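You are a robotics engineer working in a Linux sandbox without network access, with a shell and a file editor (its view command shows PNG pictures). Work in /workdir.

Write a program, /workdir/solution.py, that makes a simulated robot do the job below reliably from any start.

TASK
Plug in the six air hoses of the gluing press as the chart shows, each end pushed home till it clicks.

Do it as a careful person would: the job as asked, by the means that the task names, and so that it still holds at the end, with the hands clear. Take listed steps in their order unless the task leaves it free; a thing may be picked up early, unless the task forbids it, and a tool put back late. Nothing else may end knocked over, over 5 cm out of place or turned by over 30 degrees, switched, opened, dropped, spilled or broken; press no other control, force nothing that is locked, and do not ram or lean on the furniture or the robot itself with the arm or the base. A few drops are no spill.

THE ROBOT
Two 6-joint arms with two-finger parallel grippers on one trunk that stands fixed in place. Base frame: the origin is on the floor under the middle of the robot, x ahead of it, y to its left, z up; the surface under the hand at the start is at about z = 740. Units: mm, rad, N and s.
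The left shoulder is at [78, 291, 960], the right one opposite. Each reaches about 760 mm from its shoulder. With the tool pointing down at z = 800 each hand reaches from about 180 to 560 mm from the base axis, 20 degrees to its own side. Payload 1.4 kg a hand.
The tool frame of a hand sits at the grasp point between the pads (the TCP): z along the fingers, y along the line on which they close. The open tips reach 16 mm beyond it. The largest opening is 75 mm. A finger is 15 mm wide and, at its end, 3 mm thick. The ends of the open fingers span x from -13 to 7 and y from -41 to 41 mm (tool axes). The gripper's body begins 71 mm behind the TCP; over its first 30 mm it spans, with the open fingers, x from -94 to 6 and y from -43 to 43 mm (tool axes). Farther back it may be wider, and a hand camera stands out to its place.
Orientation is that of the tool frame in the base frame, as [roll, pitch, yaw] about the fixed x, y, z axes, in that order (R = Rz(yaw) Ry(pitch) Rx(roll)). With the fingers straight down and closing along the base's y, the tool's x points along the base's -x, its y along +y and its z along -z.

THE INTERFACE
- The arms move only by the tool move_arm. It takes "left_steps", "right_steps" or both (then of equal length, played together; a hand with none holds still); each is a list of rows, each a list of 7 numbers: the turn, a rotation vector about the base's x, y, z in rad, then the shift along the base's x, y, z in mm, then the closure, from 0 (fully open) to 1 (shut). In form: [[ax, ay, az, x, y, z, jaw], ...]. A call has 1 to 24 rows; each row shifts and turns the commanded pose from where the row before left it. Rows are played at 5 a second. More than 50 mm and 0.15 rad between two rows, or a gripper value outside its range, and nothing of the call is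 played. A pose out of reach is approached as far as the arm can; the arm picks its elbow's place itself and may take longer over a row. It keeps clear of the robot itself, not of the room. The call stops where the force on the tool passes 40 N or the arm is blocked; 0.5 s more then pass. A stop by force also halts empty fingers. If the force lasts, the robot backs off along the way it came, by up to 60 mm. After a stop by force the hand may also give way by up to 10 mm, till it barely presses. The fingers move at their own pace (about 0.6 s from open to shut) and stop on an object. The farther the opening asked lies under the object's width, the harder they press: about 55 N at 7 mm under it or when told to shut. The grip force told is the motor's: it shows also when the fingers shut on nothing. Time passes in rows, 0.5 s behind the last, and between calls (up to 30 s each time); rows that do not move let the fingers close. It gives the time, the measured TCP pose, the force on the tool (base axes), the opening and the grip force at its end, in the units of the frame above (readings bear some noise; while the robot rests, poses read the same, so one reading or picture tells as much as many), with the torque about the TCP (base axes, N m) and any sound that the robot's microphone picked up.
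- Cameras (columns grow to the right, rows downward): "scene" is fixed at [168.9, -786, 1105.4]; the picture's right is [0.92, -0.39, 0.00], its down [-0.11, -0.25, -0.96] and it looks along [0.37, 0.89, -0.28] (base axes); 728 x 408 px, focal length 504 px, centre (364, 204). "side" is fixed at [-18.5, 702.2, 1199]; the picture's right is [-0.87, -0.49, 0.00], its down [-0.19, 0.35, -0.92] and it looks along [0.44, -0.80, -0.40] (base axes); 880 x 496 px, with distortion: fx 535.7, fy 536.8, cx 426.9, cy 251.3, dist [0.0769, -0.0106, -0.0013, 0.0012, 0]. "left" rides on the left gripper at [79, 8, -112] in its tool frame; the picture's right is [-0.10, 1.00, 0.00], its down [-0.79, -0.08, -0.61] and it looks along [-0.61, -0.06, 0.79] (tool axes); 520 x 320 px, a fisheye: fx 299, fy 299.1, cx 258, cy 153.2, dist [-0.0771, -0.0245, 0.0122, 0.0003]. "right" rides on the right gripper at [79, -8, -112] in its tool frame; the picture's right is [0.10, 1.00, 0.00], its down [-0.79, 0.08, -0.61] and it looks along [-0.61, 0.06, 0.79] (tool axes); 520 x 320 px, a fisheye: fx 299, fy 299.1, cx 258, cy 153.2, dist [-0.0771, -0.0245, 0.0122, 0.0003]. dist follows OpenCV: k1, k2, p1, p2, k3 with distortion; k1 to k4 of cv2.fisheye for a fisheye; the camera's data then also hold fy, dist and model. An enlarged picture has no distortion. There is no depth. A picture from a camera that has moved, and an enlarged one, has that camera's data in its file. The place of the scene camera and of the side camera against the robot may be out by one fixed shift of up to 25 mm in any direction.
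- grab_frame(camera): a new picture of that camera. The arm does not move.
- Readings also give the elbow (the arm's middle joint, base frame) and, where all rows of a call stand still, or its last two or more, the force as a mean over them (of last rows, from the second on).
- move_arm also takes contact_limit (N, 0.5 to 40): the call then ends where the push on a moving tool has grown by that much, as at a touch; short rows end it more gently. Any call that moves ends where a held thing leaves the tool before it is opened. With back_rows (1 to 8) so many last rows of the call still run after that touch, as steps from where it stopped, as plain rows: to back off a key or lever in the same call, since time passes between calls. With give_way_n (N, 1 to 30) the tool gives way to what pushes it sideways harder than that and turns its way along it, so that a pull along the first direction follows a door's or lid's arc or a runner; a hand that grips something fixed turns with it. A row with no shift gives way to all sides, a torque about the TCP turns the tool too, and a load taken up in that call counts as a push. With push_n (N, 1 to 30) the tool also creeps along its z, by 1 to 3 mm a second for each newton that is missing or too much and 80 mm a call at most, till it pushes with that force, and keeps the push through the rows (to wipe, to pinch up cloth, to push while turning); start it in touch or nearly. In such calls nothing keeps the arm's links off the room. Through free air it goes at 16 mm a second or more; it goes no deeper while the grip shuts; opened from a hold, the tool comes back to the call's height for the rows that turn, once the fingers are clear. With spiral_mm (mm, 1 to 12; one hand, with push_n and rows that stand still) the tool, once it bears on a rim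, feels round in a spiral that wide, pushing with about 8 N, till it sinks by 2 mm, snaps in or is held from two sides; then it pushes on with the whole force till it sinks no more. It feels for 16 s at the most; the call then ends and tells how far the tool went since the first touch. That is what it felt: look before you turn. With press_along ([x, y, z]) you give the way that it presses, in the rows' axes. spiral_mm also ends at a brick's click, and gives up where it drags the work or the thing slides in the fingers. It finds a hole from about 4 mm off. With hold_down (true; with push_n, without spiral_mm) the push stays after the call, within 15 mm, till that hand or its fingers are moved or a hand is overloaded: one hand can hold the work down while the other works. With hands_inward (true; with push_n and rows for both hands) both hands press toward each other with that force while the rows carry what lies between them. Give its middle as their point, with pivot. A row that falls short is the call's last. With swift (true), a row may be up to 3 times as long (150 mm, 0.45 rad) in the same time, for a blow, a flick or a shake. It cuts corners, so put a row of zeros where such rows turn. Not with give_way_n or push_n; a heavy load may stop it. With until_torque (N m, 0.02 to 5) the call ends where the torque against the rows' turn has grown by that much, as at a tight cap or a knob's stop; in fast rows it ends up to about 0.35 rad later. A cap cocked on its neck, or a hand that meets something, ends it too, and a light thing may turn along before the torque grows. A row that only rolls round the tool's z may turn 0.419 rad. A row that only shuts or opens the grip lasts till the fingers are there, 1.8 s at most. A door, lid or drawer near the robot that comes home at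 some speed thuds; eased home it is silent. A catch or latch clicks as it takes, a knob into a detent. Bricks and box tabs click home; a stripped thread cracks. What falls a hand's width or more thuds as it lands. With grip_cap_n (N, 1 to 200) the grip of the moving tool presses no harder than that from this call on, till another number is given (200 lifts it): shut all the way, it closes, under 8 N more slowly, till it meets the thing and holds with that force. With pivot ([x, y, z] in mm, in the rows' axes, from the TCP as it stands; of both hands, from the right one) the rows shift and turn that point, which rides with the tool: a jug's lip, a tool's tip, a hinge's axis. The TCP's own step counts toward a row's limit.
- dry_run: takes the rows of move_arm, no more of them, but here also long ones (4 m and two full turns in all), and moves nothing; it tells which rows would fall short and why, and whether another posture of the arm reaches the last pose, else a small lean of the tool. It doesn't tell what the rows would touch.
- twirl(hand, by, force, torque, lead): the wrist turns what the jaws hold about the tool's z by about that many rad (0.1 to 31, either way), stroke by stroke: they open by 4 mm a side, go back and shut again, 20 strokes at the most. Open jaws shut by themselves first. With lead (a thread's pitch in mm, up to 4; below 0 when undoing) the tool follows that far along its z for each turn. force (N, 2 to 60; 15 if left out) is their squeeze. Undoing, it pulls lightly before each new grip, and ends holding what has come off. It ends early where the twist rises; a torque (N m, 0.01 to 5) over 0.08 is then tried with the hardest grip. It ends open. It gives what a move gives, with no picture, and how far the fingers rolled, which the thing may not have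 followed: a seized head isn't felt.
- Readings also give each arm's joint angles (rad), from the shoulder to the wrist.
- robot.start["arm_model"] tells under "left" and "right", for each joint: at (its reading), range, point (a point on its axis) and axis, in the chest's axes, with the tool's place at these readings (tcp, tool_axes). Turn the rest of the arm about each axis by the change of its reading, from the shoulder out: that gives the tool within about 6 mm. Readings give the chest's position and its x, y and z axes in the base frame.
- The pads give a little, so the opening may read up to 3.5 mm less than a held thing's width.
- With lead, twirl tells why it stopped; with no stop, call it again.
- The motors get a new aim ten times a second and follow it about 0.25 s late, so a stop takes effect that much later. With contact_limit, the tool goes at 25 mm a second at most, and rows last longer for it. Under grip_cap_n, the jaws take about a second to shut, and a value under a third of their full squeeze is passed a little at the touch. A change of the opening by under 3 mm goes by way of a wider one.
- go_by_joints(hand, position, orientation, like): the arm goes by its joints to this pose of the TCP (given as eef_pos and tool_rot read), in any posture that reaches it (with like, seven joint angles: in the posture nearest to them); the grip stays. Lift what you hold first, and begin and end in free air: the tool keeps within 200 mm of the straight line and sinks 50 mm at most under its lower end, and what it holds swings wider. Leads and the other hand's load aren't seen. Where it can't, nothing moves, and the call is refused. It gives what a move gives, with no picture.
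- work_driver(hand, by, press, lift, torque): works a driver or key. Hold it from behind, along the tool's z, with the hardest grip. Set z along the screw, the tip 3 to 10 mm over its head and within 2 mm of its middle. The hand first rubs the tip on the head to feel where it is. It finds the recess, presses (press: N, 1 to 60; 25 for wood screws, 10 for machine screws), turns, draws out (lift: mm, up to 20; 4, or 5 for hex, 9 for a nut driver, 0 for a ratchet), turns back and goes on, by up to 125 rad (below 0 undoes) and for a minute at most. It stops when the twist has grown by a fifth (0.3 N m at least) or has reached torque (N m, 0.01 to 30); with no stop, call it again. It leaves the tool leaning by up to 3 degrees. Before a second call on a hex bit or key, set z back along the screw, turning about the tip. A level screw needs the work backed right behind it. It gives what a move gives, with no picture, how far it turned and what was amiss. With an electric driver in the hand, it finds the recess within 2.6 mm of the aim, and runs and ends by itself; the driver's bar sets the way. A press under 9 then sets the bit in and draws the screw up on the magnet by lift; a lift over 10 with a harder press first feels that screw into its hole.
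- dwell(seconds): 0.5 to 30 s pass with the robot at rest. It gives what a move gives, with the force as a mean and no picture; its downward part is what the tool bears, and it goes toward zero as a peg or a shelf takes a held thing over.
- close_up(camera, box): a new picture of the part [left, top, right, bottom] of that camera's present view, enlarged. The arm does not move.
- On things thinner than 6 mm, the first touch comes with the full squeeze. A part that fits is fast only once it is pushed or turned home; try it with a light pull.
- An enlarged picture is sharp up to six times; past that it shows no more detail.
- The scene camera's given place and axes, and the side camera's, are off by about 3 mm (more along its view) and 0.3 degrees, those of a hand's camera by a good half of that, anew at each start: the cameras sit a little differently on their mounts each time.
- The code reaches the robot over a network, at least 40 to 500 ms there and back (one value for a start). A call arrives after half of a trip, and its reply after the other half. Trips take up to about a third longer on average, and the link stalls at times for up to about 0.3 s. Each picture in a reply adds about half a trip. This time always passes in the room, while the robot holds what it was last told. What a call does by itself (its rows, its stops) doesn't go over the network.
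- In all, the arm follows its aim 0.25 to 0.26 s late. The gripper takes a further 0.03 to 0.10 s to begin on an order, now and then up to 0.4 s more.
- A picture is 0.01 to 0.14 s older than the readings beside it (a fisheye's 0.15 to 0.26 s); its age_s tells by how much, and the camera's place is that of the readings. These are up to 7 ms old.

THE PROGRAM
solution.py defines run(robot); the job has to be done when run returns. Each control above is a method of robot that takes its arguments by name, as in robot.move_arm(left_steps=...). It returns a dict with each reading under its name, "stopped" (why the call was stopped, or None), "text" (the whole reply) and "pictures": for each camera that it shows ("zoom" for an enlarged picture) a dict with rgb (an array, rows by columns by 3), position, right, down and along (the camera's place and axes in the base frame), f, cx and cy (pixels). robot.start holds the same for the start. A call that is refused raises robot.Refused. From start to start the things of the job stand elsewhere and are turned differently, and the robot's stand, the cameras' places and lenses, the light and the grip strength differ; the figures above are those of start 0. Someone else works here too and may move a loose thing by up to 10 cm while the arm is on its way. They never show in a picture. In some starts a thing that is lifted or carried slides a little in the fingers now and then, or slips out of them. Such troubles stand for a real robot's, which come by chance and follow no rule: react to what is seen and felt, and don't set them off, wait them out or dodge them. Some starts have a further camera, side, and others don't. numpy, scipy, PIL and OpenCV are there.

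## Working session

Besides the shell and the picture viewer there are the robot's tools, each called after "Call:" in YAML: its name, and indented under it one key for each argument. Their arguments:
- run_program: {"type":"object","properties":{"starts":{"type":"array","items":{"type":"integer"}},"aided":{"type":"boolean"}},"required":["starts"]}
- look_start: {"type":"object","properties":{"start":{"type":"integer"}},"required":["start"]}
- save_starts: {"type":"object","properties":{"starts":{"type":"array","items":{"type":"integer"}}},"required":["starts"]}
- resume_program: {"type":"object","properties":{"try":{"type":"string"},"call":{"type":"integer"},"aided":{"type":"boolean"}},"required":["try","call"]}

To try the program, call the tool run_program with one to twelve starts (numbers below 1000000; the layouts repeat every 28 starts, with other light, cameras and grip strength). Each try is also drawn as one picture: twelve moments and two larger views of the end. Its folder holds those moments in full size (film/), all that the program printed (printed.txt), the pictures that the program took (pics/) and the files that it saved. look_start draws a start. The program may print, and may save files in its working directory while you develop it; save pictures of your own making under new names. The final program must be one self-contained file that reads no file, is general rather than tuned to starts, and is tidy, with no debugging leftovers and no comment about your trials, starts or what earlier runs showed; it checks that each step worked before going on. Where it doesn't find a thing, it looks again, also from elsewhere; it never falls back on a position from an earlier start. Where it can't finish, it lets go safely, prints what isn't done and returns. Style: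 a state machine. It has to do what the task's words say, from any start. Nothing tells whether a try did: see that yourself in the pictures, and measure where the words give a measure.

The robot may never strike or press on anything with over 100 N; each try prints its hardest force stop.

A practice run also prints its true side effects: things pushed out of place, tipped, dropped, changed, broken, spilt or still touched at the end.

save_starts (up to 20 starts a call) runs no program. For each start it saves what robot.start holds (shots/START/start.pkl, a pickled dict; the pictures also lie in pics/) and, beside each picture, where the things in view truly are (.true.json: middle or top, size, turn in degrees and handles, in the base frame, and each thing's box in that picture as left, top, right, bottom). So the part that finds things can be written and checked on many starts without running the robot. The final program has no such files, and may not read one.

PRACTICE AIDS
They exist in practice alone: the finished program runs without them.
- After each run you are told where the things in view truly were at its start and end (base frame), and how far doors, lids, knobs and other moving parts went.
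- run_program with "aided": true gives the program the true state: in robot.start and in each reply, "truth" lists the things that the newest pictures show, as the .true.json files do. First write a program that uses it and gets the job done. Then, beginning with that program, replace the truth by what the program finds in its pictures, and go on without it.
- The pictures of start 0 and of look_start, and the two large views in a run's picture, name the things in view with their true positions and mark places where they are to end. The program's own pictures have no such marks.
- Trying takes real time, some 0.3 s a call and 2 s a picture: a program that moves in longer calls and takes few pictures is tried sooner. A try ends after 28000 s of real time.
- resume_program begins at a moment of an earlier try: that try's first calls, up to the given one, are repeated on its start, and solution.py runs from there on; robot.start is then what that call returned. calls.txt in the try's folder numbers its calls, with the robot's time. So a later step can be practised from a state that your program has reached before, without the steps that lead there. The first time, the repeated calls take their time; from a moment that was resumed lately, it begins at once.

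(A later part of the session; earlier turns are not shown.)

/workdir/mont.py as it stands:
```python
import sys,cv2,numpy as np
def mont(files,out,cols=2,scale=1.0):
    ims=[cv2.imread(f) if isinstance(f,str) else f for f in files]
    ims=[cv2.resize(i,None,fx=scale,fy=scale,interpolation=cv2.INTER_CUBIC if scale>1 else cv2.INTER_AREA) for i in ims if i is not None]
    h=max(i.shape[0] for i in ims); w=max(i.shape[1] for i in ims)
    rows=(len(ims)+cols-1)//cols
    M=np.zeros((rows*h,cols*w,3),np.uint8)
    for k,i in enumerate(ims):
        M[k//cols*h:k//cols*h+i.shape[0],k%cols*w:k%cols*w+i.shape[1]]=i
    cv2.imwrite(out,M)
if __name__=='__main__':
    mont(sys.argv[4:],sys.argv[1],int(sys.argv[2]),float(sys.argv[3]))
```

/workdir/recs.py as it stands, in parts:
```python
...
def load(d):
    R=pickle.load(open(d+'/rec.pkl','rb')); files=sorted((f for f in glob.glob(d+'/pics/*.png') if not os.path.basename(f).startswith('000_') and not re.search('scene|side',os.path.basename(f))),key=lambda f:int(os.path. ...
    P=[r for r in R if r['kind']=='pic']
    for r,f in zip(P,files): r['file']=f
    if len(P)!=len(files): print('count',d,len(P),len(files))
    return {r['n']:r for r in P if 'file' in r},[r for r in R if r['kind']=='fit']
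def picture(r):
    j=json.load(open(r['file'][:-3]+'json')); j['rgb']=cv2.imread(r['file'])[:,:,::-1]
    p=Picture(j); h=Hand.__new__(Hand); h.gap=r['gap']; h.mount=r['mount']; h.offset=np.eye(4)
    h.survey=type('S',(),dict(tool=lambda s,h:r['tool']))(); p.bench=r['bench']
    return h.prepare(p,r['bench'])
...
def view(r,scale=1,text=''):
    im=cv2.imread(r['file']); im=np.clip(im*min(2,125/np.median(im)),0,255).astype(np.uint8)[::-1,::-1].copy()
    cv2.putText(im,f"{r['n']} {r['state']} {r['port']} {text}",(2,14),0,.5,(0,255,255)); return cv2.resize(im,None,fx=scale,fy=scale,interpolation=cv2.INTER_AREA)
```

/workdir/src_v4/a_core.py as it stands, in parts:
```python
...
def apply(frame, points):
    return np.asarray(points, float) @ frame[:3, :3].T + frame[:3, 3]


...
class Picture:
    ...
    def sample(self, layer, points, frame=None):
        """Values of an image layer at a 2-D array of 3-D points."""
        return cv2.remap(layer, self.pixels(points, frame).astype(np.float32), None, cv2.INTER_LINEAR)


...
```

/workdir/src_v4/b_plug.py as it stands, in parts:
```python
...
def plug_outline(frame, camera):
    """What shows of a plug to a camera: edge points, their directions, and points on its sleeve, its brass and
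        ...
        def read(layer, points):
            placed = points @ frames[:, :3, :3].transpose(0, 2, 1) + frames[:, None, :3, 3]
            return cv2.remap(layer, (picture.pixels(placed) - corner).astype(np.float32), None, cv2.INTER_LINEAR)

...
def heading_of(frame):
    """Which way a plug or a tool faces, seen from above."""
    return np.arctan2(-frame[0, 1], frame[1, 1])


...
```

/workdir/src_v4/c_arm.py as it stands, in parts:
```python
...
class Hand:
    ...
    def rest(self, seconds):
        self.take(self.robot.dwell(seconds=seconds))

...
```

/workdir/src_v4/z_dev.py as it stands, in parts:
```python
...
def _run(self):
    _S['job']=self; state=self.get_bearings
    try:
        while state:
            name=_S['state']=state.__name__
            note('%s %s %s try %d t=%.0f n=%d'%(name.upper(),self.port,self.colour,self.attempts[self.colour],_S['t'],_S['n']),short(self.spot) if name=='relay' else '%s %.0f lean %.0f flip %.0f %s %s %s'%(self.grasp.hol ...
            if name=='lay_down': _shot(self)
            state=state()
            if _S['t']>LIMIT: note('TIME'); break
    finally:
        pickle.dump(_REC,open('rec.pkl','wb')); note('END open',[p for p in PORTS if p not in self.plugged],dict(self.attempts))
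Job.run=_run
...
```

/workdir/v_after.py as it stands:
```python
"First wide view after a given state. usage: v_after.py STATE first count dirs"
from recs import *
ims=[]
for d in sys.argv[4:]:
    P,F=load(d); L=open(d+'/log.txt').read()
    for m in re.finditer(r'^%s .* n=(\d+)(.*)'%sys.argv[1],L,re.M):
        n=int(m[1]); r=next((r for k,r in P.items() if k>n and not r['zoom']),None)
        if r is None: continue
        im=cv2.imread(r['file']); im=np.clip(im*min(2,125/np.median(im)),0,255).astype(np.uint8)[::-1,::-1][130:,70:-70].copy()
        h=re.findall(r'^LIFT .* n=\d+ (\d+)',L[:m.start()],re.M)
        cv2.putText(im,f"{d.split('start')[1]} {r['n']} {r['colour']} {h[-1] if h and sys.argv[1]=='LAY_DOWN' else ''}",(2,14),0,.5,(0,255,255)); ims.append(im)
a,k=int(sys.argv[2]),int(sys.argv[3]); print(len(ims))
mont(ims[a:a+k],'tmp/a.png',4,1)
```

View /workdir/tmp/b.png

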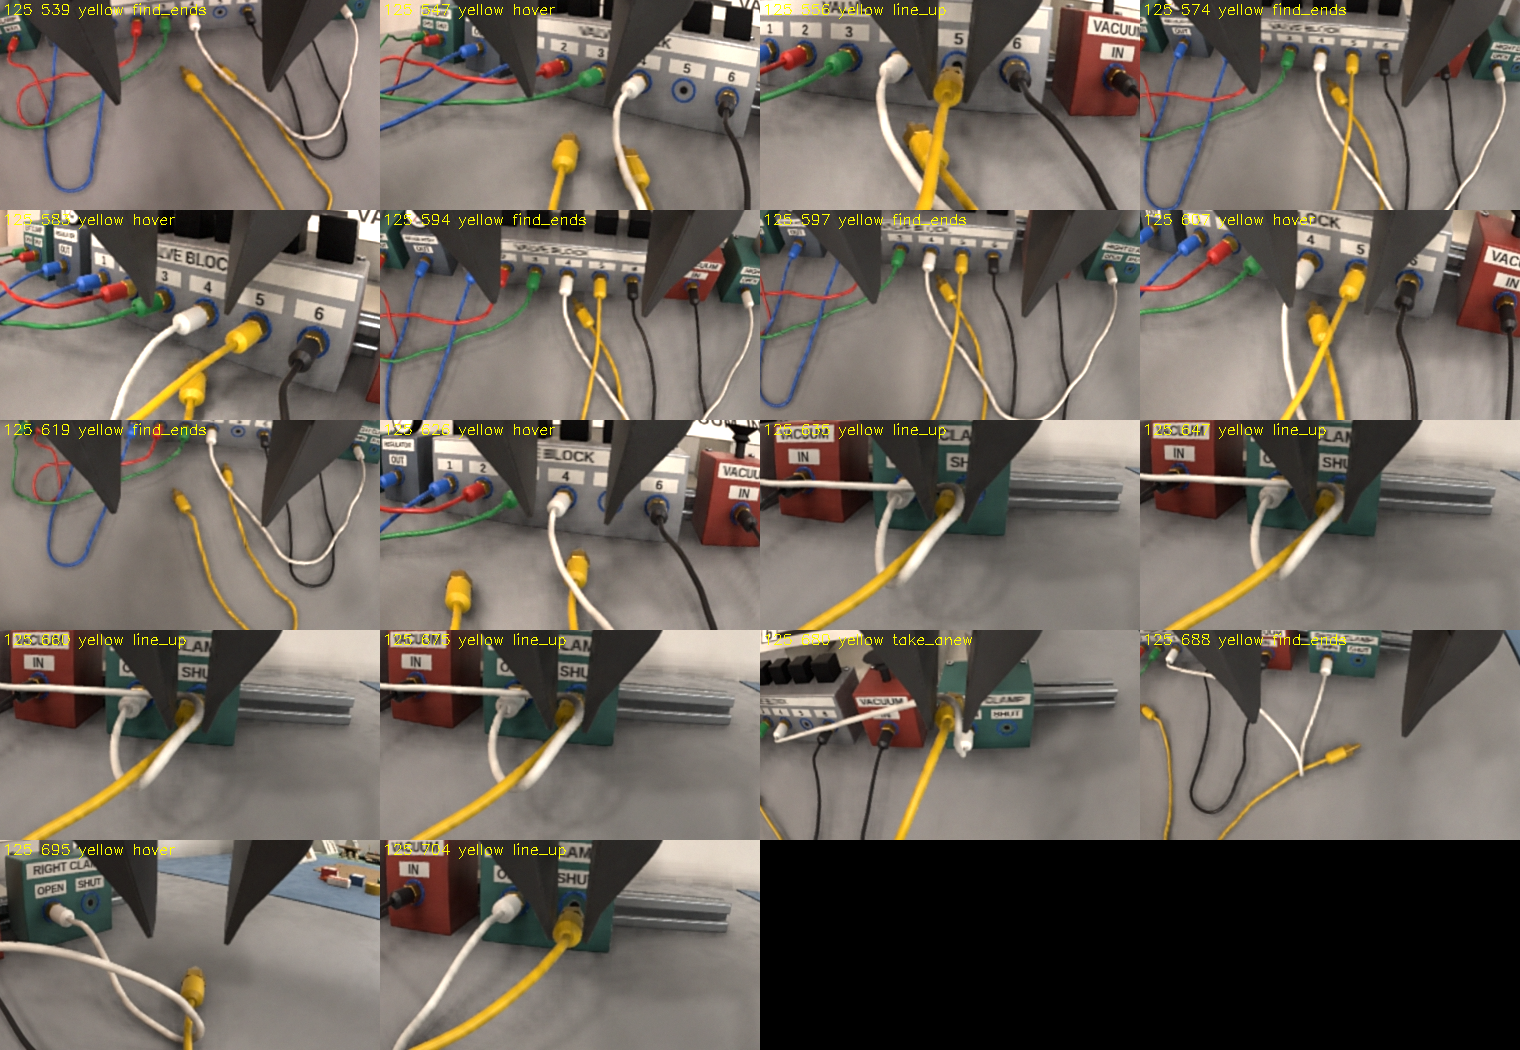

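View /workdir/tmp/a.png

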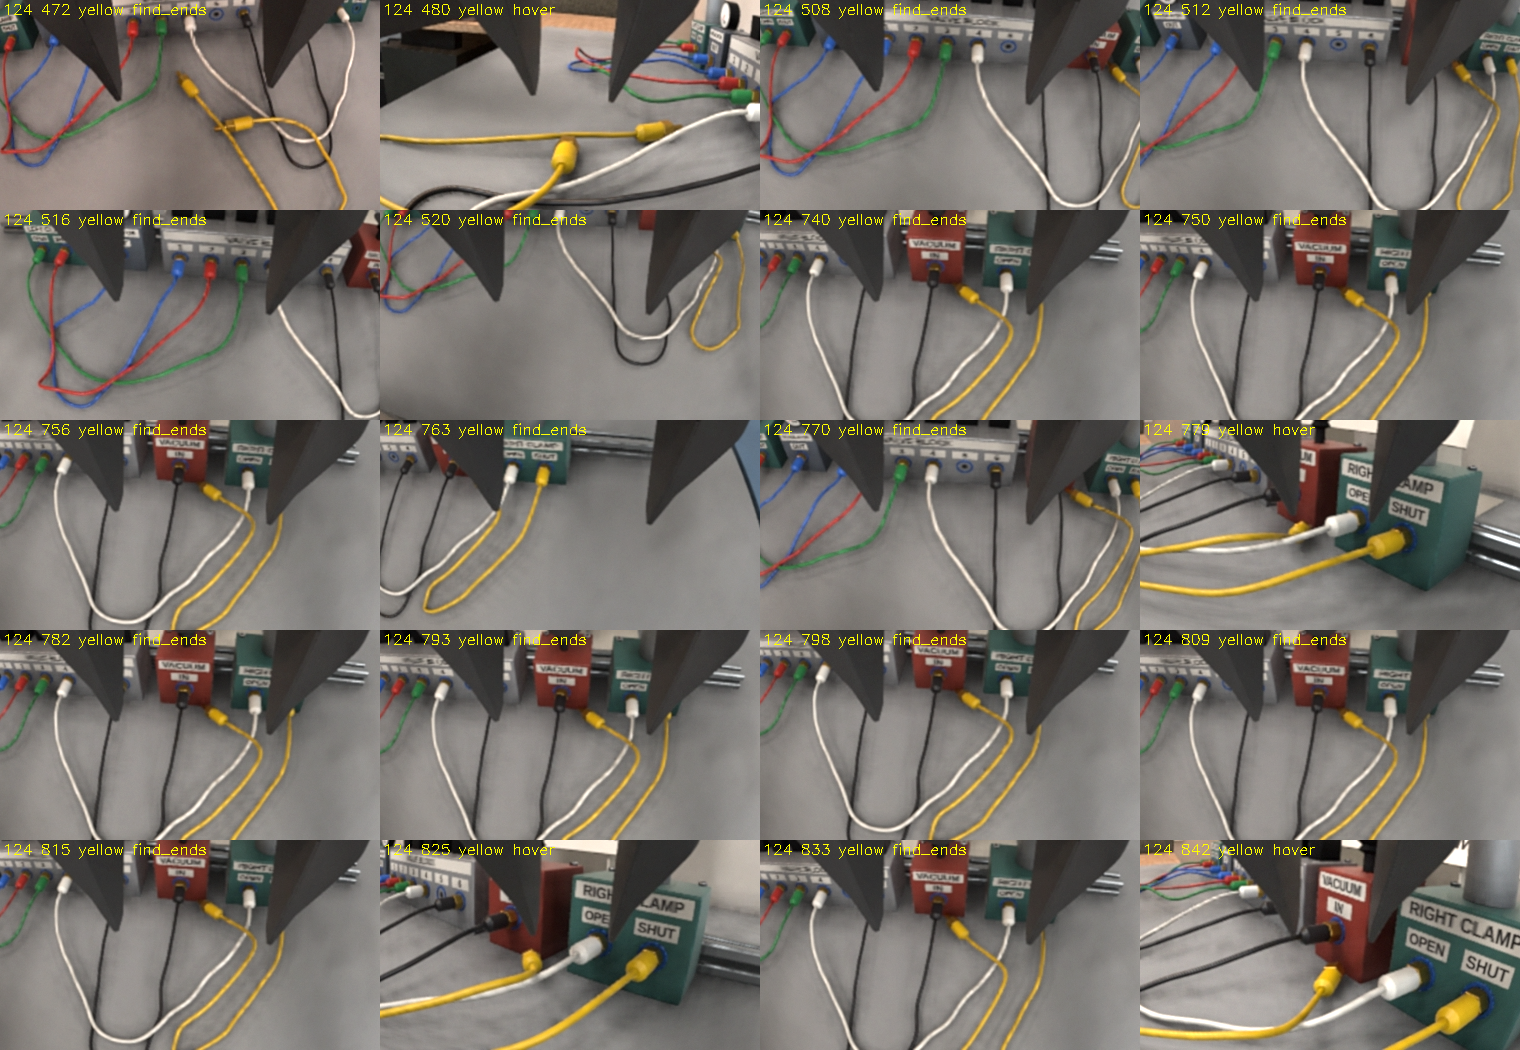

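```bash
cd /workdir && cat > t_land.py <<'E'
from recs import *
for d in sys.argv[1:]:
    P,F=load(d); L=open(d+'/log.txt').read()
    for m in re.finditer(r'^LAY_DOWN .* (\w+) try (\d+) t=\d+ n=(\d+)',L,re.M):
        c=m[1]; rest=L[m.end():]; e=int(re.search(r'^CHOOSE_END .* n=(\d+)',rest,re.M)[1]); n=int(m[3]); best={}
        for f in F:
            if n<f['n']<=e and P[f['n']]['zoom'] and f['fit'][1]>max(1.25,best.get(f['n'],[0,0])[1]): best[f['n']]=f['fit']
        s=1 if c in('red','green','blue') else -1
        h=re.findall(r'^LIFT .* n=\d+ (\d+)',L[:m.start()],re.M)[-1]
        tries=int(re.search(r"'%s': (\d+)"%c,L[L.rindex('END open'):])[1])-int(m[2])
        hv=re.search(r'^HOVER (.*) \w+ try.* n=\d+ (\w+).*\((\S+) (\S+) .* (\w+)$',rest,re.M)
        cl=re.findall(r'clutter \[(\d+)',rest[:rest.index('CHOOSE_END')])
        print(d[5:8],d.split('start')[1],c[:3],h,' '.join('(%.0f %.0f h%.0f)'%(f[0][0,3],s*f[0][1,3],s*np.degrees(heading_of(f[0]))) for f in best.values()),'cl',*cl,'->',hv[1][:7],hv[5],'x',hv[3],'tries',tries)
E
python3 t_land.py runs/017_start*; python3 t_land.py runs/016_start* | cut -d' ' -f2-10 | sed 's/cl.*//' | paste - - ; python3 v_after.py LAY_DOWN 0 28 runs/017_start*
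```

```text
017 113 red 343 (-150 42 h-58) (-121 -28 h-38) cl 0 0 -> left cl carry x -150.4 tries 2
017 113 yel 284 (-165 -48 h-58) (-140 30 h-37) cl 0 0 -> right c carry x -139.6 tries 2
017 114 red 315 (-134 -19 h5) (-180 15 h-36) cl 0 1 -> left cl carry x -179.6 tries 2
017 114 yel 359 (-110 -31 h-18) (-194 46 h-75) cl 0 0 -> right c carry x -193.9 tries 2
017 115 red 330 (-138 58 h-63) (-94 3 h-20) cl 0 2 -> left cl carry x -138.2 tries 2
017 115 yel 284 (-123 -27 h-29) (-150 17 h-51) cl 0 0 -> right c carry x -149.8 tries 6
017 116 red 302 (-110 15 h-47) (-120 -30 h-33) cl 0 0 -> left cl carry x -110.2 tries 2
017 116 yel 290 (-140 39 h-58) (-101 -1 h-32) cl 0 0 -> right c carry x -140.2 tries 3
017 118 gre 346 (-253 60 h-112) (-165 24 h-93) (-253 61 h-113) cl 1 0 -> left cl carry x -253.3 tries 3
017 118 red 304 (-111 57 h-52) (-98 1 h-44) cl 0 0 -> left cl carry x -110.7 tries 2
017 118 yel 335 (-137 9 h-39) (-196 65 h-80) cl 0 28 -> right c carry x -195.6 tries 2
017 120 red 311 (-105 34 h-41) (-73 -7 h-24) cl 0 0 -> left cl carry x -105.0 tries 2
017 120 yel 329 (-151 22 h-60) (-103 -31 h-36) cl 0 0 -> right c carry x -151.2 tries 2
017 121 red 321 (-162 -16 h-133) (-171 -48 h-61) cl 0 87 -> left cl carry x -162.3 tries 5
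017 121 yel 309 (-219 42 h-82) (-136 31 h-49) cl 0 1 -> right c carry x -218.7 tries 3
017 122 red 285 (-145 42 h-37) (-128 -20 h-23) cl 0 0 -> left cl carry x -144.5 tries 2
017 122 yel 297 (-174 -53 h-58) (-154 8 h-41) cl 0 0 -> right c carry x -154.0 tries 2
017 123 red 288 (-153 -3 h-87) (-133 -38 h-42) cl 3 50 -> left cl carry x -152.7 tries 2
017 123 yel 284 (-126 -26 h-27) (-154 3 h-69) cl 60 0 -> right c carry x -154.3 tries 2
017 124 gre 335 (-226 -41 h111) (-115 7 h17) cl 0 0 -> left cl carry x -115.3 tries 2
017 124 red 285 (-142 -32 h-30) (-146 26 h-29) cl 0 0 -> left cl carry x -145.6 tries 2
017 124 yel 311 (-88 3 h-26) (-161 44 h-95) cl 0 0 -> right c carry x -160.6 tries 15
017 125 red 323 (-226 66 h-85) (-142 33 h-49) cl 0 0 -> left cl carry x -225.8 tries 4
017 125 yel 288 (-83 2 h-26) (-78 41 h-35) cl 0 67 -> valve 5 carry x -83.2 tries 6
017 132 red 371 (-191 58 h-74) (-131 -15 h-27) cl 4 0 -> left cl carry x -191.3 tries 2
017 132 yel 292 (-149 -39 h-25) (-164 20 h-57) cl 5 0 -> right c carry x -163.8 tries 2
102 red 325 (-126 51 h-39) (-108 -7 h-35)	102 yel 370 (-116 -7 h-36) (-185 64 h-81)
104 gre 303 (-109 -27 h50) (-77 -0 h25)	104 whi 296 (-103 -28 h41) (-82 5 h25)
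104 red 405 (-183 109 h-26) (-89 -65 h-2)	104 yel 327 (-135 9 h-51) (-215 63 h-30)
104 yel 371 (-193 86 h-18) (-184 -22 h-25)	106 red 286 (-106 10 h-55) (-108 -11 h-32)
106 yel 370 (-111 -30 h-20) (-196 51 h-83)	107 red 332 (-179 -5 h-66) (-216 53 h-33)
107 yel 362 (-210 61 h-97) (-115 -11 h-32)	110 red 362 (-203 41 h-91) (-121 -28 h-23)
110 yel 291 (-113 -16 h-16) (-204 18 h-98)	84 gre 323 (-197 -37 h143) (-97 25 h28)
84 red 287 (-143 -33 h-31) (-149 29 h-33)	84 yel 315 (-135 47 h-66) (-94 -4 h-36)
86 gre 293 (-145 -33 h44) (-165 35 h50)	86 red 315 (-166 -18 h-68) (-130 44 h-22)
86 yel 366 (-189 53 h-79) (-108 -16 h-25)	89 gre 287 (-148 24 h-70) (-121 -22 h-33)
89 red 310 (-152 23 h-39) (-152 -32 h-33)	89 yel 324 (-218 68 h-89) (-150 -7 h-47)
89 yel 327 (-163 -44 h85) (-120 -69 h60)	91 red 341 (-166 28 h-78) (-110 -28 h-32)
91 yel 290 (-171 -61 h-40) (-158 -50 h-44)	93 gre 328 (-228 94 h-80) (-173 -8 h-57)
93 whi 343 (-117 13 h28) (-181 -29 h97)	93 red 297 (-89 12 h-61) (-133 -23 h-47)
93 yel 309 (-223 50 h-87) (-143 27 h-50)	96 red 286 (-143 39 h-14) (-137 -34 h-36)
96 red 341 (-151 38 h-45) (-139 -25 h-52)	96 yel 311 (-107 45 h-40) (-78 -0 h-25)
96 yel 387 (-179 101 h-54) (-109 -24 h-3)	98 gre 294 (-164 19 h-56) (-144 -35 h-33)
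98 red 343 (-161 45 h-72) (-105 -11 h-27)	98 yel 283 (-101 -12 h-27) (-84 30 h-37)
26
```

View /workdir/tmp/a.png

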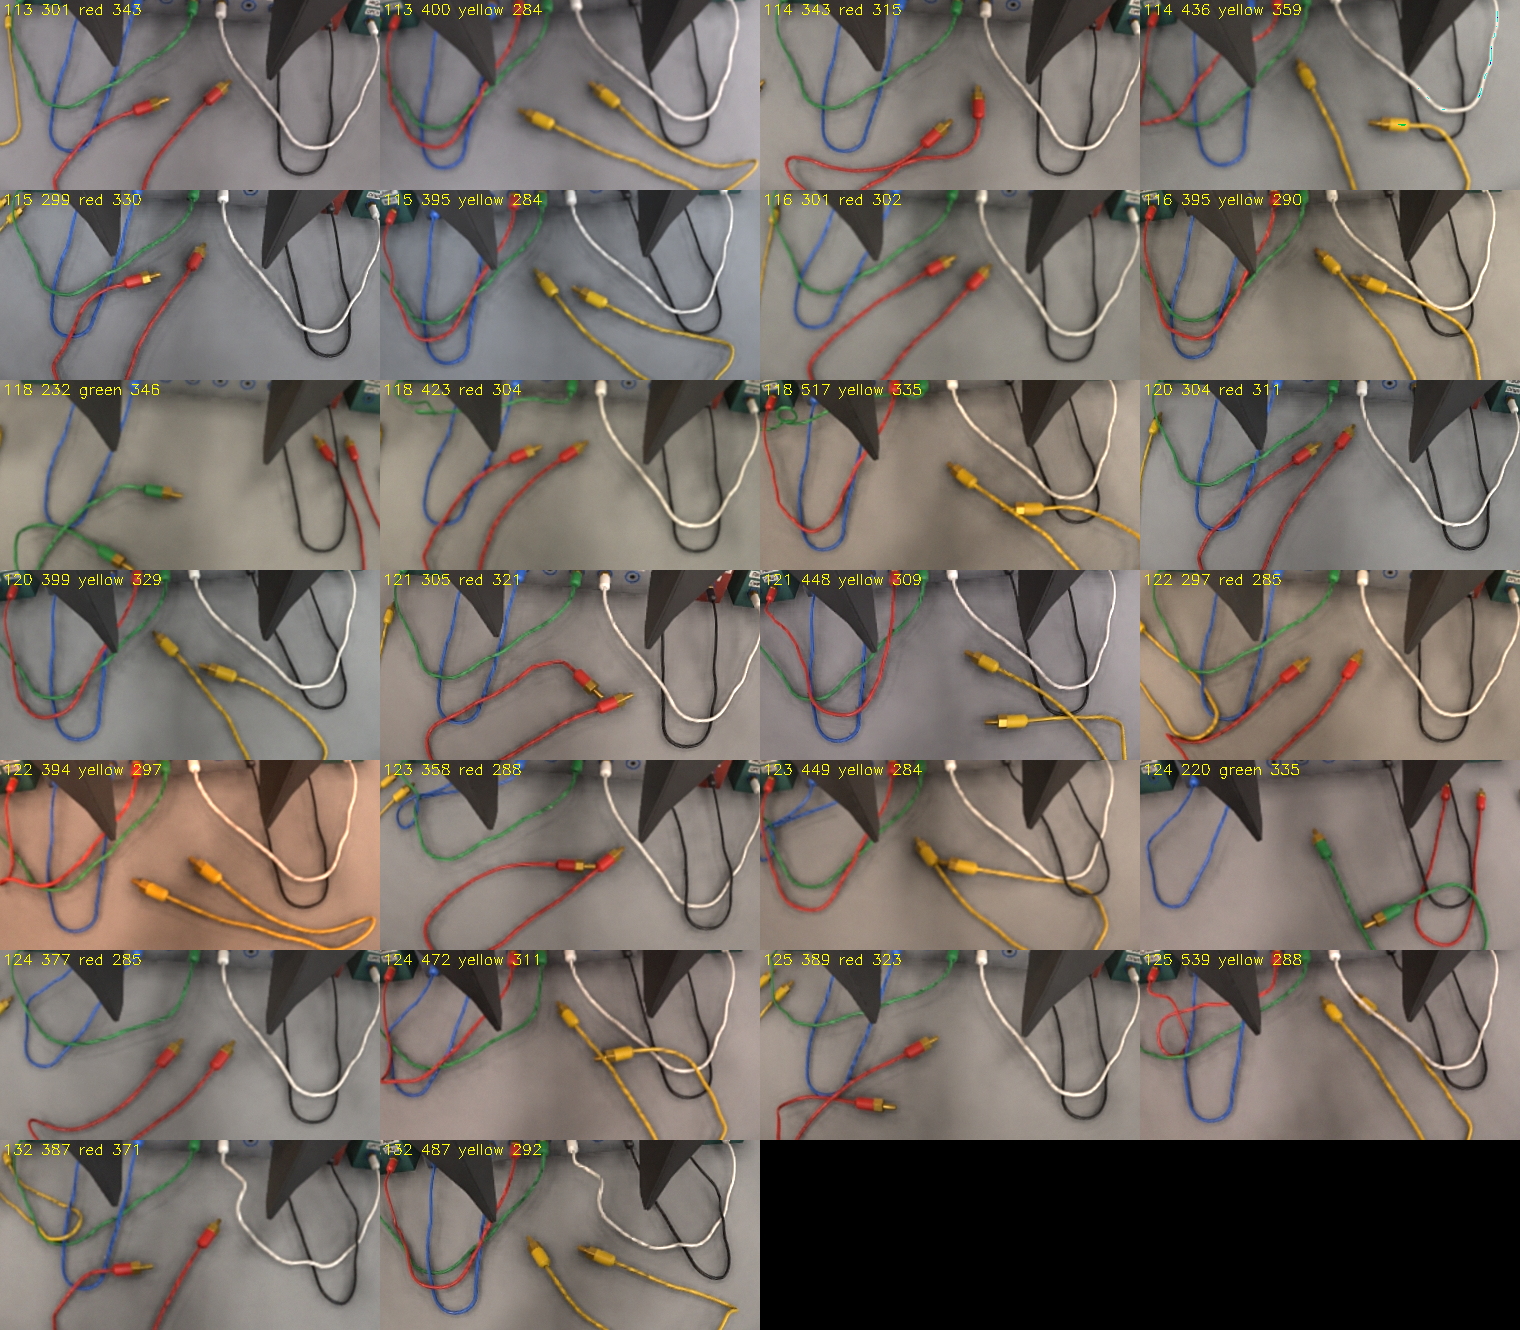

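```bash
cd /workdir && awk '/^PICK_UP.*n=481/,/^PUSH/' runs/017_start124/log.txt | sed 's/  */ /g' | cut -c1-150 | head -16; python3 - <<'E'
from recs import *
P,F=load('runs/017_start124')
ims=[view(P[n]) for n in P if 478<=n<=492 and not P[n]['zoom']]
for n in P:
    if n in(481,551,741,771,783): ims.append(cv2.resize(view(P[n]),(320,320)))
cv2.imwrite('tmp/a.png',np.concatenate([np.concatenate(ims[:2]+[np.zeros((320,240,3),np.uint8)],1),np.concatenate(ims[-4:],1)]))
def ratio(p,f):
    _,_,s,b,_=plug_outline(f,p.frame[:3,3]); b=b[b[:,0]<0]
    if not len(s) or not len(b): return 0
    g=p.rgb[...,1].copy()
    return np.log(np.median(p.sample(g,apply(f,s)[None]))/(1+np.median(p.sample(g,apply(f,b)[None]))))
A=[]
for d in glob.glob('runs/01[67]*'):
    P,F=load(d); by={}
    for f in F:
        if f['state']=='find_ends' and f['colour']=='yellow' and P[f['n']]['zoom']: by.setdefault(f['n'],[]).append(f['fit'])
    for n,fs in by.items():
        fs.sort(key=lambda f:-f[1])
        if fs[0][1]<1.1: continue
        p=picture(P[n]); a=(fs[0][1],ratio(p,fs[0][0]),fs[1][1],ratio(p,fs[1][0])); A.append(a)
        if a[0]<1.6 or a[1]<.15: print(d[-3:],n,(np.array(a)*100).round())
print(len(A),(np.percentile([a for a in A if a[0]>1.6],[0,5,50,95,100],axis=0)*100).round())
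E
```

```text
PICK_UP right clamp shut yellow try 2 t=858 n=481 
 482 861s r 3 [ 0.4 0.5 -1.9 -4.2 15. -36.6] at [-160.5 -65. 33.5] F [-0.1 -0.6 2.1] gap 24.1 
 483 861s r 1 [-0.4 0.2 -0.6 0.8 -2. -1.4] at [-159.7 -67.1 31.3] F [-0.5 -0.2 0.7] gap 24.1 
 484 864s r 11 [ 0. 0. 0. 0. 0. -22.] at [-159.8 -67.5 17.5] F [-1.5 -1.3 0.9] gap 24.1 stopped in row 10 (right hand): the force on the tool change 
 485 865s r 1 [0. 0. 0. 0. 0. 0.] at [-158.7 -68.2 17.7] F [-1. 0. 0.7] gap 14.6 
 486 867s r 6 [ -0.1 -0.2 -0.1 1.9 -30.6 34.7] at [-157.8 -98.3 49.9] F [-0.6 -0.5 -0.8] gap 14.6 
CARRY right clamp shut yellow try 2 t=867 n=486 
 487 882s r 17 [ 2.6 1.4 -91.5 90.5 -200.1 2.7] at [ -71.1 -294.5 54.4] F [ 0.1 -0.3 1.4] gap 14.6 
LINE_UP right clamp shut yellow try 2 t=882 n=487 
 488 883s r 1 [ 0.4 -0. -0.5 15.3 -0.6 -10.7] at [ -57.7 -295.2 42.4] F [-2. 0.7 1.2] gap 14.6 
 look 490 right sighted True offset [-0. -0.2 0. -0.9 0.1 -0.8]
 fit 491 yellow (-29.0 -293.4 33.2 h-0 p1) -> (-27.8 -293.3 32.1 h1 p-3) [177 72 59 61 16] 
PUSH right clamp shut yellow try 2 t=884 n=491 
106 437 [112.  -1. 107.  -5.]
123 452 [111.  22. 108.  -7.]
125 514 [118.   4. 109. -20.]
125 541 [153.  52. 141. -11.]
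125 599 [112.  24. 108. -38.]
121 451 [115. -25.  91.  41.]
121 581 [160.  28. 148. -33.]
104 721 [122.  -5. 105.  -9.]
104 743 [141.  31. 138. -53.]
t96 570 [146.  49. 127.  -0.]
t96 667 [144. -12. 141.   4.]
t96 692 [141. -27. 123.  11.]
t93 753 [114.  15. 112. -48.]
115 471 [144. -18. 135. -35.]
115 512 [158.  41. 128. -44.]
t98 512 [124.  53. 121. -29.]
t98 513 [121.   6.  97. -39.]
t98 531 [113.  -1.  95.  -0.]
t98 567 [113. -33. 111.  32.]
124 552 [125.  10. 120.   5.]
124 614 [116. -41. 106.  32.]
124 705 [110. -41. 101.  41.]
124 712 [114.  68.  97. -81.]
211 [[161.  16. 135. -67.]
 [165.  27. 140. -51.]
 [177.  46. 149. -31.]
 [186.  68. 158. -11.]
 [189.  86. 162.  -1.]]
```

View /workdir/tmp/a.png

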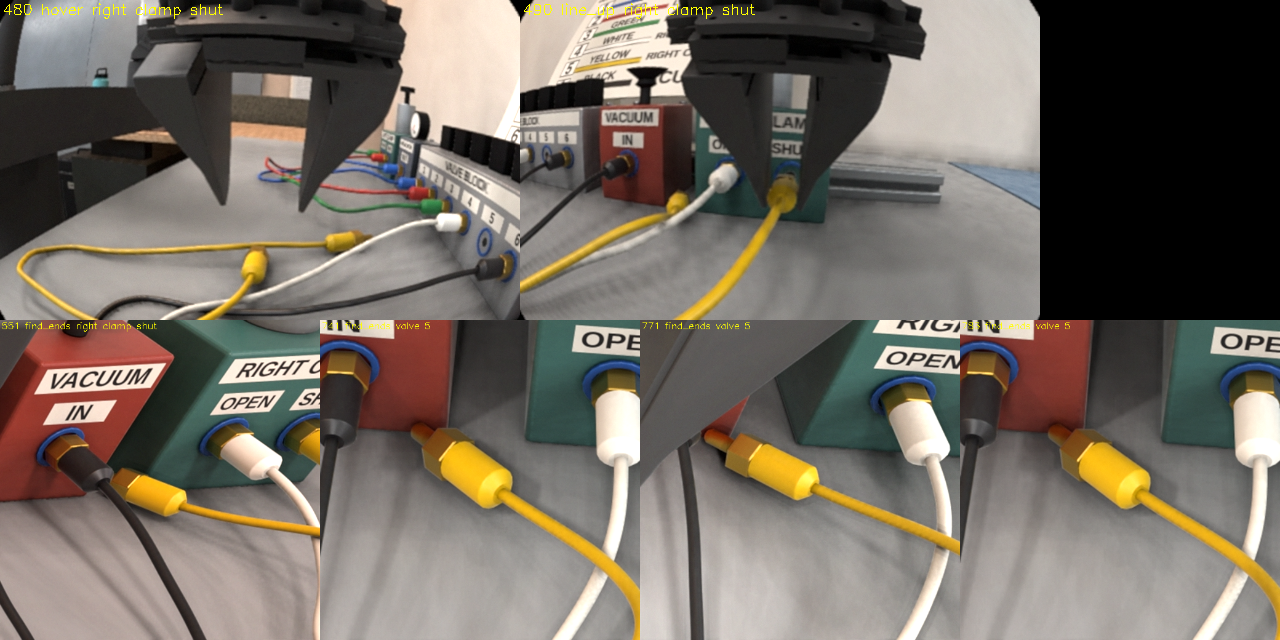

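```bash
cd /workdir && f(){ awk "/^FIND_ENDS.*n=$2\$|^FIND_ENDS.*n=$2 /,/^(TAKE_ANEW|LET_GO)/" runs/017_start$1/log.txt | awk '/^PICK_UP/{p=1} p' | grep -v '^  look\|^PUSH' | sed 's/  */ /g;s/ gap/ g/' | cut -c1-112 | head -${3:-60}; }; f 121 482 42; echo; f 125 45 34; echo; f 121 302 12; echo; f 132 261 12; python3 - <<'E'
import re,glob,numpy as np
A=[]
for d in glob.glob('runs/01[67]*'):
    L=open(d+'/log.txt').read()
    for m in re.finditer(r'^LINE_UP.*\n.* F \[(.*?)\]',L,re.M): A.append((np.linalg.norm(np.array(m[1].split(),float)),d[-3:]))
print(len(A),[(round(a,1),d) for a,d in sorted(A)[-16:]])
E
```

```text
PICK_UP valve 5 yellow try 3 t=782 n=493 
 494 785s r 4 [-20.9 -3.3 2.1 -7.7 19.8 -23.7] at [-177.2 -114.4 42.8] F [-1.3 0. 1.4] g 23.8 
 495 787s r 8 [ 0. 0. 0. 0. 0. -16.] at [-177.8 -114.4 26.5] F [0.4 0.5 2. ] g 23.8 
 496 788s r 1 [0. 0. 0. 0. 0. 0.] at [-177.4 -114.8 26.2] F [-1.2 -0.8 0.8] g 12.6 
 497 790s r 6 [ -0.2 0. 0. 5.2 -30.5 35.1] at [-172.8 -144.6 60. ] F [-0.1 -1. -1.1] g 12.6 
CARRY valve 5 yellow try 3 t=790 n=497 
 498 797s r 16 [ 23.4 -16.7 -97.6 102.1 86. -6.4] at [-70.2 -59.3 50.1] F [1.1 0.6 1. ] g 12.6 
LINE_UP valve 5 yellow try 3 t=797 n=498 
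 499 798s r 1 [ 0.5 -0.3 -0.4 16.5 2.2 -7.9] at [-54.9 -57.1 41.1] F [-2.3 -2.2 0.4] g 12.6 
 fit 502 yellow (-29.5 -54.7 31.2 h0 p0) -> (-28.7 -54.1 29.4 h1 p3) [176 90 90 53 31] 
 503 800s r 2 [ 0.1 0.2 -0.2 4.6 -2.1 3.9] at [-47.7 -56.6 44.4] F [-1.1 -1.2 0.3] g 12.6 
 504 801s r 2 [-0.2 0.1 0.1 4.5 -0.3 0.2] at [-42.7 -55.7 45.9] F [-2.7 -1.5 0.7] g 12.6 
 505 802s r 2 [-0.3 0.3 0.2 4.6 -0.8 -0.7] at [-38.4 -56.7 45.9] F [-2.4 -2.4 1.8] g 12.6 
 506 803s r 2 [-0.4 0.3 0.1 4.6 -0.3 -1.1] at [-36.2 -57.3 42.9] F [-2.8 -1.5 0.7] g 12.6 
 507 804s r 2 [ 0.3 -0.6 -0.3 4.3 0.2 1.7] at [-35.7 -57.7 42.9] F [-2.7 -0.8 0.6] g 12.6 
 508 805s r 2 [ 0.4 -1. -0.4 4.2 0.5 1.8] at [-35.3 -57.8 41.8] F [-5.3 -2.3 0.2] g 12.6 
 509 806s r 2 [ 0.3 -1.2 -0.3 4.1 0.6 2.7] at [-34.8 -58.1 41.7] F [-4.7 -0.5 1.2] g 12.6 
 510 807s r 2 [ 0.3 -1. -0.3 4.2 0.9 2.8] at [-34.4 -58.3 41.5] F [-9.3 -2.7 1.5] g 12.6 
 511 808s r 2 [ 0.3 -1.1 -0.3 4.1 1.1 3. ] at [-34. -58.3 42. ] F [-8.8 -2.3 -0.6] g 12.6 
 512 809s r 2 [ 0.3 -1.2 -0.2 4.1 1.1 2.6] at [-33.7 -58.3 41.8] F [-8.8 -1. -1.1] g 12.6 
 513 810s r 2 [ 0.5 -0.9 -0.3 4.2 1.1 2.7] at [-32.8 -58.5 41.3] F [-11.8 -2.6 0.3] g 12.6 
 514 811s r 2 [ 0.5 -1.1 -0.2 4.2 1.2 3.1] at [-32.3 -58.4 41. ] F [-11.2 -2.6 -1.7] g 12.6 
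 515 812s r 2 [ 0.5 -1. -0.2 4.2 1.2 3.4] at [-32. -58.2 41.1] F [-11.7 -0.2 1.1] g 12.6 
 516 813s r 2 [ 0.5 -0.8 -0.2 4.2 1. 3.3] at [-29. -57.9 40.1] F [-8.6 -2.9 -5. ] g 12.6 
 517 814s r 2 [ 0. -0.9 -0.2 4.2 0.7 4.3] at [-28. -57.9 40.4] F [-10.8 -3.4 -5.5] g 12.6 
 518 815s r 2 [ 0.1 -0.9 -0.3 4.2 0.8 3.9] at [-26.1 -58. 41.1] F [-6. -0.2 -8.1] g 12.6 
 519 816s r 4 [ -3.5 11.9 3. -40.2 -10.1 -36.9] at [-29.1 -57.4 38.8] F [-2.1 0.2 -0.3] g 12.6 SHORT
 520 817s r 3 [ 0.1 0. 0. -22. 0.1 -0. ] at [-46.7 -56.8 40.6] F [ 1.5 1.7 -0.9] g 12.6 
LINE_UP valve 5 yellow try 3 t=817 n=520 
 521 818s r 1 [-0.1 -1.2 -0.3 -7.1 -0.2 1.7] at [-54.7 -58.1 41.4] F [ 1.9 1.5 -0.6] g 12.6 
 fit 524 yellow (-29.2 -60.3 31.3 h-0 p-0) -> (-28.0 -59.7 29.2 h1 p2) [173 92 86 53 34] 
 525 820s r 2 [ 0.3 -0.3 0.2 4.3 3.5 3.9] at [-48.2 -56.2 45.3] F [-0.3 -1.4 -0.9] g 12.6 
 526 821s r 2 [-0.1 0.3 0.1 4.6 -0.1 -0.3] at [-43. -55.3 47.2] F [-2.6 -2.4 0.4] g 12.6 
 527 822s r 2 [-0.3 0.5 0.1 4.7 -0.6 -1.4] at [-38.1 -56.5 45.5] F [-1.9 -0.9 1.6] g 12.6 
 528 823s r 2 [-0.3 0.2 0.1 4.5 0.1 -0.6] at [-35.5 -56.1 44.4] F [-2.2 -2.2 1.2] g 12.6 
 529 824s r 2 [ 0.2 -0.4 0.1 4.4 -0.3 0.4] at [-34.7 -57. 42.4] F [-4.6 -1. 1. ] g 12.6 
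 530 825s r 2 [ 0.5 -0.8 -0.3 4.2 0.5 2.3] at [-34.1 -57.2 42.2] F [-5.3 -0.7 0.5] g 12.6 
 531 826s r 2 [ 0.3 -1.2 -0.4 4.1 0.7 2.5] at [-33.8 -57.3 42.3] F [-7.3 -2.3 0.3] g 12.6 
 532 827s r 2 [ 0.3 -1.2 -0.3 4.1 0.8 2.4] at [-33.4 -57.7 41.6] F [-7.5 -1.8 -0.1] g 12.6 
 533 828s r 2 [ 0.2 -0.9 -0.4 4.2 1.2 3. ] at [-33.1 -57.5 41.7] F [-7.3 -2.5 2.9] g 12.6 
 534 829s r 2 [ 0.5 -1.1 -0.2 4.1 1. 2.9] at [-32.7 -57.7 42.3] F [-8.2 -0.3 0.4] g 12.6 
 535 830s r 2 [ 0.3 -1.1 -0.4 4.1 1.2 2.4] at [-32.4 -57.6 42.1] F [-11.9 -2.1 0.4] g 12.6 

PICK_UP valve 6 black try 2 t=114 n=54 
 55 118s r 3 [ -0. -1.1 -0.4 10.7 0.2 -34.2] at [-71.6 -46.4 32.3] F [-0.9 0.6 1.1] g 23.8 
 56 120s r 11 [ 0. 0. 0. 0. 0. -22.] at [-71.8 -46.4 19.8] F [-2. 0.4 2. ] g 23.8 stopped in row 9 (right hand):
 57 122s r 1 [0. 0. 0. 0. 0. 0.] at [-71.5 -46.9 19.8] F [-0.2 1.4 1. ] g 14.6 
 58 124s r 6 [ 0.1 -0. 0. -29.7 2.6 35.2] at [-102.7 -45.1 51.8] F [ 0.8 0. -1. ] g 14.6 
CARRY valve 6 black try 2 t=124 n=58 
 59 128s r 4 [ -0.3 0.2 4.5 31.7 -50.2 0.9] at [-68.9 -94.9 56.1] F [-0.9 0.4 1.6] g 14.6 
LINE_UP valve 6 black try 2 t=128 n=59 
 60 130s r 1 [ -0.1 0.2 0.9 13.5 -0. -10.4] at [-55.1 -94.4 45.6] F [-2.5 -2.5 1.7] g 14.6 
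 fit 63 black (-30.2 -92.2 32.8 h0 p0) -> (-25.9 -89.5 33.7 h1 p-0) [108 34 33 53 53] 
 64 134s r 2 [-0.2 0.1 -0.3 4.6 -4.6 -0.7] at [-53.6 -96.6 45.3] F [0.1 1.1 0.4] g 14.5 
 65 135s r 2 [-0.1 0.1 -0.2 4.5 -0.5 -0.3] at [-48.9 -96.9 46.1] F [-2.2 -1.8 0.5] g 14.5 
 66 137s r 2 [ 0. -0. -0.2 4.5 -0.3 -0.8] at [-48.6 -97.7 42.6] F [-2.2 0.7 1.1] g 14.5 
 67 138s r 2 [ 0.1 -0.5 -0.2 4.4 0.1 1.2] at [-48.1 -98.7 40.6] F [-5. -0.8 1.3] g 14.5 
 68 139s r 2 [ 0.3 -1. -0.2 4.2 0.7 2.3] at [-48. -98.8 40.1] F [-6.1 -1. 1.1] g 14.5 
 69 141s r 2 [ 0.2 -1. -0.3 4.2 0.7 2.6] at [-47.5 -99.1 40.3] F [-7.1 -0.4 2.1] g 14.5 
 70 142s r 4 [ -1. 4.2 1.6 -17.2 -2.8 -9.7] at [-49.4 -99.2 38.6] F [ 0.9 0.8 -0.2] g 14.5 
 71 144s r 3 [ 0. -0. 0. -21.9 -0.2 0.1] at [ -72.1 -101.1 37.7] F [ 2.6 1.3 -0.8] g 14.5 
LINE_UP valve 6 black try 2 t=144 n=71 
 72 145s r 1 [ 0.7 -2.2 -1.3 16.6 6.3 8.2] at [-54.4 -93.7 47.9] F [-2.6 -1.2 0.5] g 14.5 
 fit 75 black (-27.2 -95.5 35.3 h-0 p0) -> (-22.5 -93.1 36.5 h2 p0) [114 33 35 53 38] 
 76 149s r 2 [-0.2 0.3 0.2 4.6 -0.6 -3. ] at [-48.8 -95.6 45.1] F [-2.5 -2.1 0.2] g 14.5 
 77 150s r 2 [-0.1 0.2 0.1 4.6 -0.3 -0.3] at [-48. -96.3 43.6] F [-3.8 -1.1 0.1] g 14.5 
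 78 152s r 2 [ 0.1 -0.4 0.1 4.4 0.1 0.6] at [-47.4 -96.9 41.9] F [-5. -0.2 0.8] g 14.6 
 79 153s r 2 [ 0.1 -0.8 -0.1 4.3 0.5 1.6] at [-47.2 -97.3 41.4] F [-5.4 -0.6 1.6] g 14.6 
 80 154s r 2 [ 0.4 -1. -0.2 4.2 0.7 1.9] at [-47.1 -97.2 40.3] F [-5.5 -0.2 1.8] g 14.6 
 81 156s r 2 [ 0.4 -0.9 -0.3 4.3 0.6 2.5] at [-46.4 -97.5 40.7] F [-6.3 -0.4 3. ] g 14.6 
 82 158s r 4 [ -1.5 4.7 0.7 -19.1 -3.1 -10.8] at [-48.1 -97.1 39.9] F [0.1 1.1 0.5] g 14.6 
 83 159s r 3 [ 0. -0. 0. -21.9 -0.2 0.1] at [-69.9 -98.5 38. ] F [ 2.5 0.3 -1. ] g 14.6 
LINE_UP valve 6 black try 2 t=159 n=83 
 84 160s r 1 [ 0.9 -2.2 -0.5 14.4 3.6 7.9] at [-56.5 -94.9 45.9] F [-2.3 -0.7 -0.2] g 14.6 
 fit 87 black (-30.5 -92.8 33.4 h0 p0) -> (-26.1 -90.7 34.9 h1 p1) [112 39 31 54 55] 
 88 164s r 2 [-0.3 0.4 -0.1 4.6 -4.2 -1.4] at [-50.6 -96.4 47.3] F [-1.1 -0.4 1. ] g 14.6 
 89 166s r 2 [-0.1 0.2 0.2 4.6 -0.6 -1.6] at [-47.4 -98.5 44.6] F [-1.7 0. -0.2] g 14.6 

PICK_UP left clamp shut red try 2 t=475 n=312 
 313 477s l 3 [ -0.3 0.1 0.1 -12.2 -14. -36.1] at [-149.4 -4.3 32.9] F [-0.4 -0.7 0.7] g 24.4 
 314 480s l 11 [ 0. 0. 0. 0. 0. -22.] at [-149.4 -5.4 19.4] F [1.6 0.6 0.8] g 24.4 stopped in row 11 (left hand)
 315 481s l 1 [0. 0. 0. 0. 0. 0.] at [-149.1 -5.6 19.4] F [-0.2 0.2 1.8] g 12.9 
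 316 483s l 6 [-0. 0. -0. 20.3 22. 35.1] at [-131. 16.6 50.8] F [ 0.4 0.5 -0.9] g 12.4 
CARRY left clamp shut red try 2 t=483 n=316 
 317 501s l 24 [ 1.3 -0.1 132.6 65.4 239.5 1.6] at [-70.2 254.2 55.4] F [-0.1 -0.1 1. ] g 12.4 
LET_GO left clamp shut red try 2 t=501 n=317 

PICK_UP valve 4 white try 3 t=386 n=272 
 273 388s r 3 [ 1.9 10. 2.7 16.9 -7.6 -32.8] at [-105.5 -210.4 36.5] F [-0.4 0. 1.8] g 23.8 
 274 389s r 1 [-0. 0.3 0.7 -1.4 3.2 -1.4] at [-105.6 -207.4 35.1] F [-0.9 -0.5 1.4] g 23.8 
 275 392s r 11 [ 0. 0. 0. 0. 0. -22.] at [-105.4 -207.3 15.4] F [-1.4 1.1 3.3] g 23.5 stopped in row 11 (right h
 276 393s r 1 [0. 0. 0. 0. 0. 0.] at [-106.5 -206.5 15.7] F [ 0.6 -0.9 3.1] g 15.1 
 277 395s r 5 [ 0.1 0.1 -0. -30.2 5.8 34.5] at [-130.1 -196.1 51.6] F [ 3.8 1.3 -2.3] g 15.1 
CARRY valve 4 white try 3 t=395 n=277 
 278 398s r 10 [ -1.3 -9.1 8. 59.2 178.9 -4.5] at [-114.1 -188.6 97.4] F [ 1.9 -0.2 -4.2] g 13.7 stopped in row 
LET_GO valve 4 white try 3 t=398 n=278 
167 [(np.float64(3.5), '122'), (np.float64(3.5), '121'), (np.float64(3.5), '114'), (np.float64(3.5), '132'), (np.float64(3.5), '123'), (np.float64(3.6), '118'), (np.float64(3.8), '125'), (np.float64(3.8), '125'), (np.float64(3.9), '125'), (np.float64(4.0), '124'), (np.float64(4.1), '125'), (np.float64(4.2), '115'), (np.float64(4.7), '125'), (np.float64(4.7), '115'), (np.float64(9.1), '115'), (np.float64(12.7), '115')]
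```

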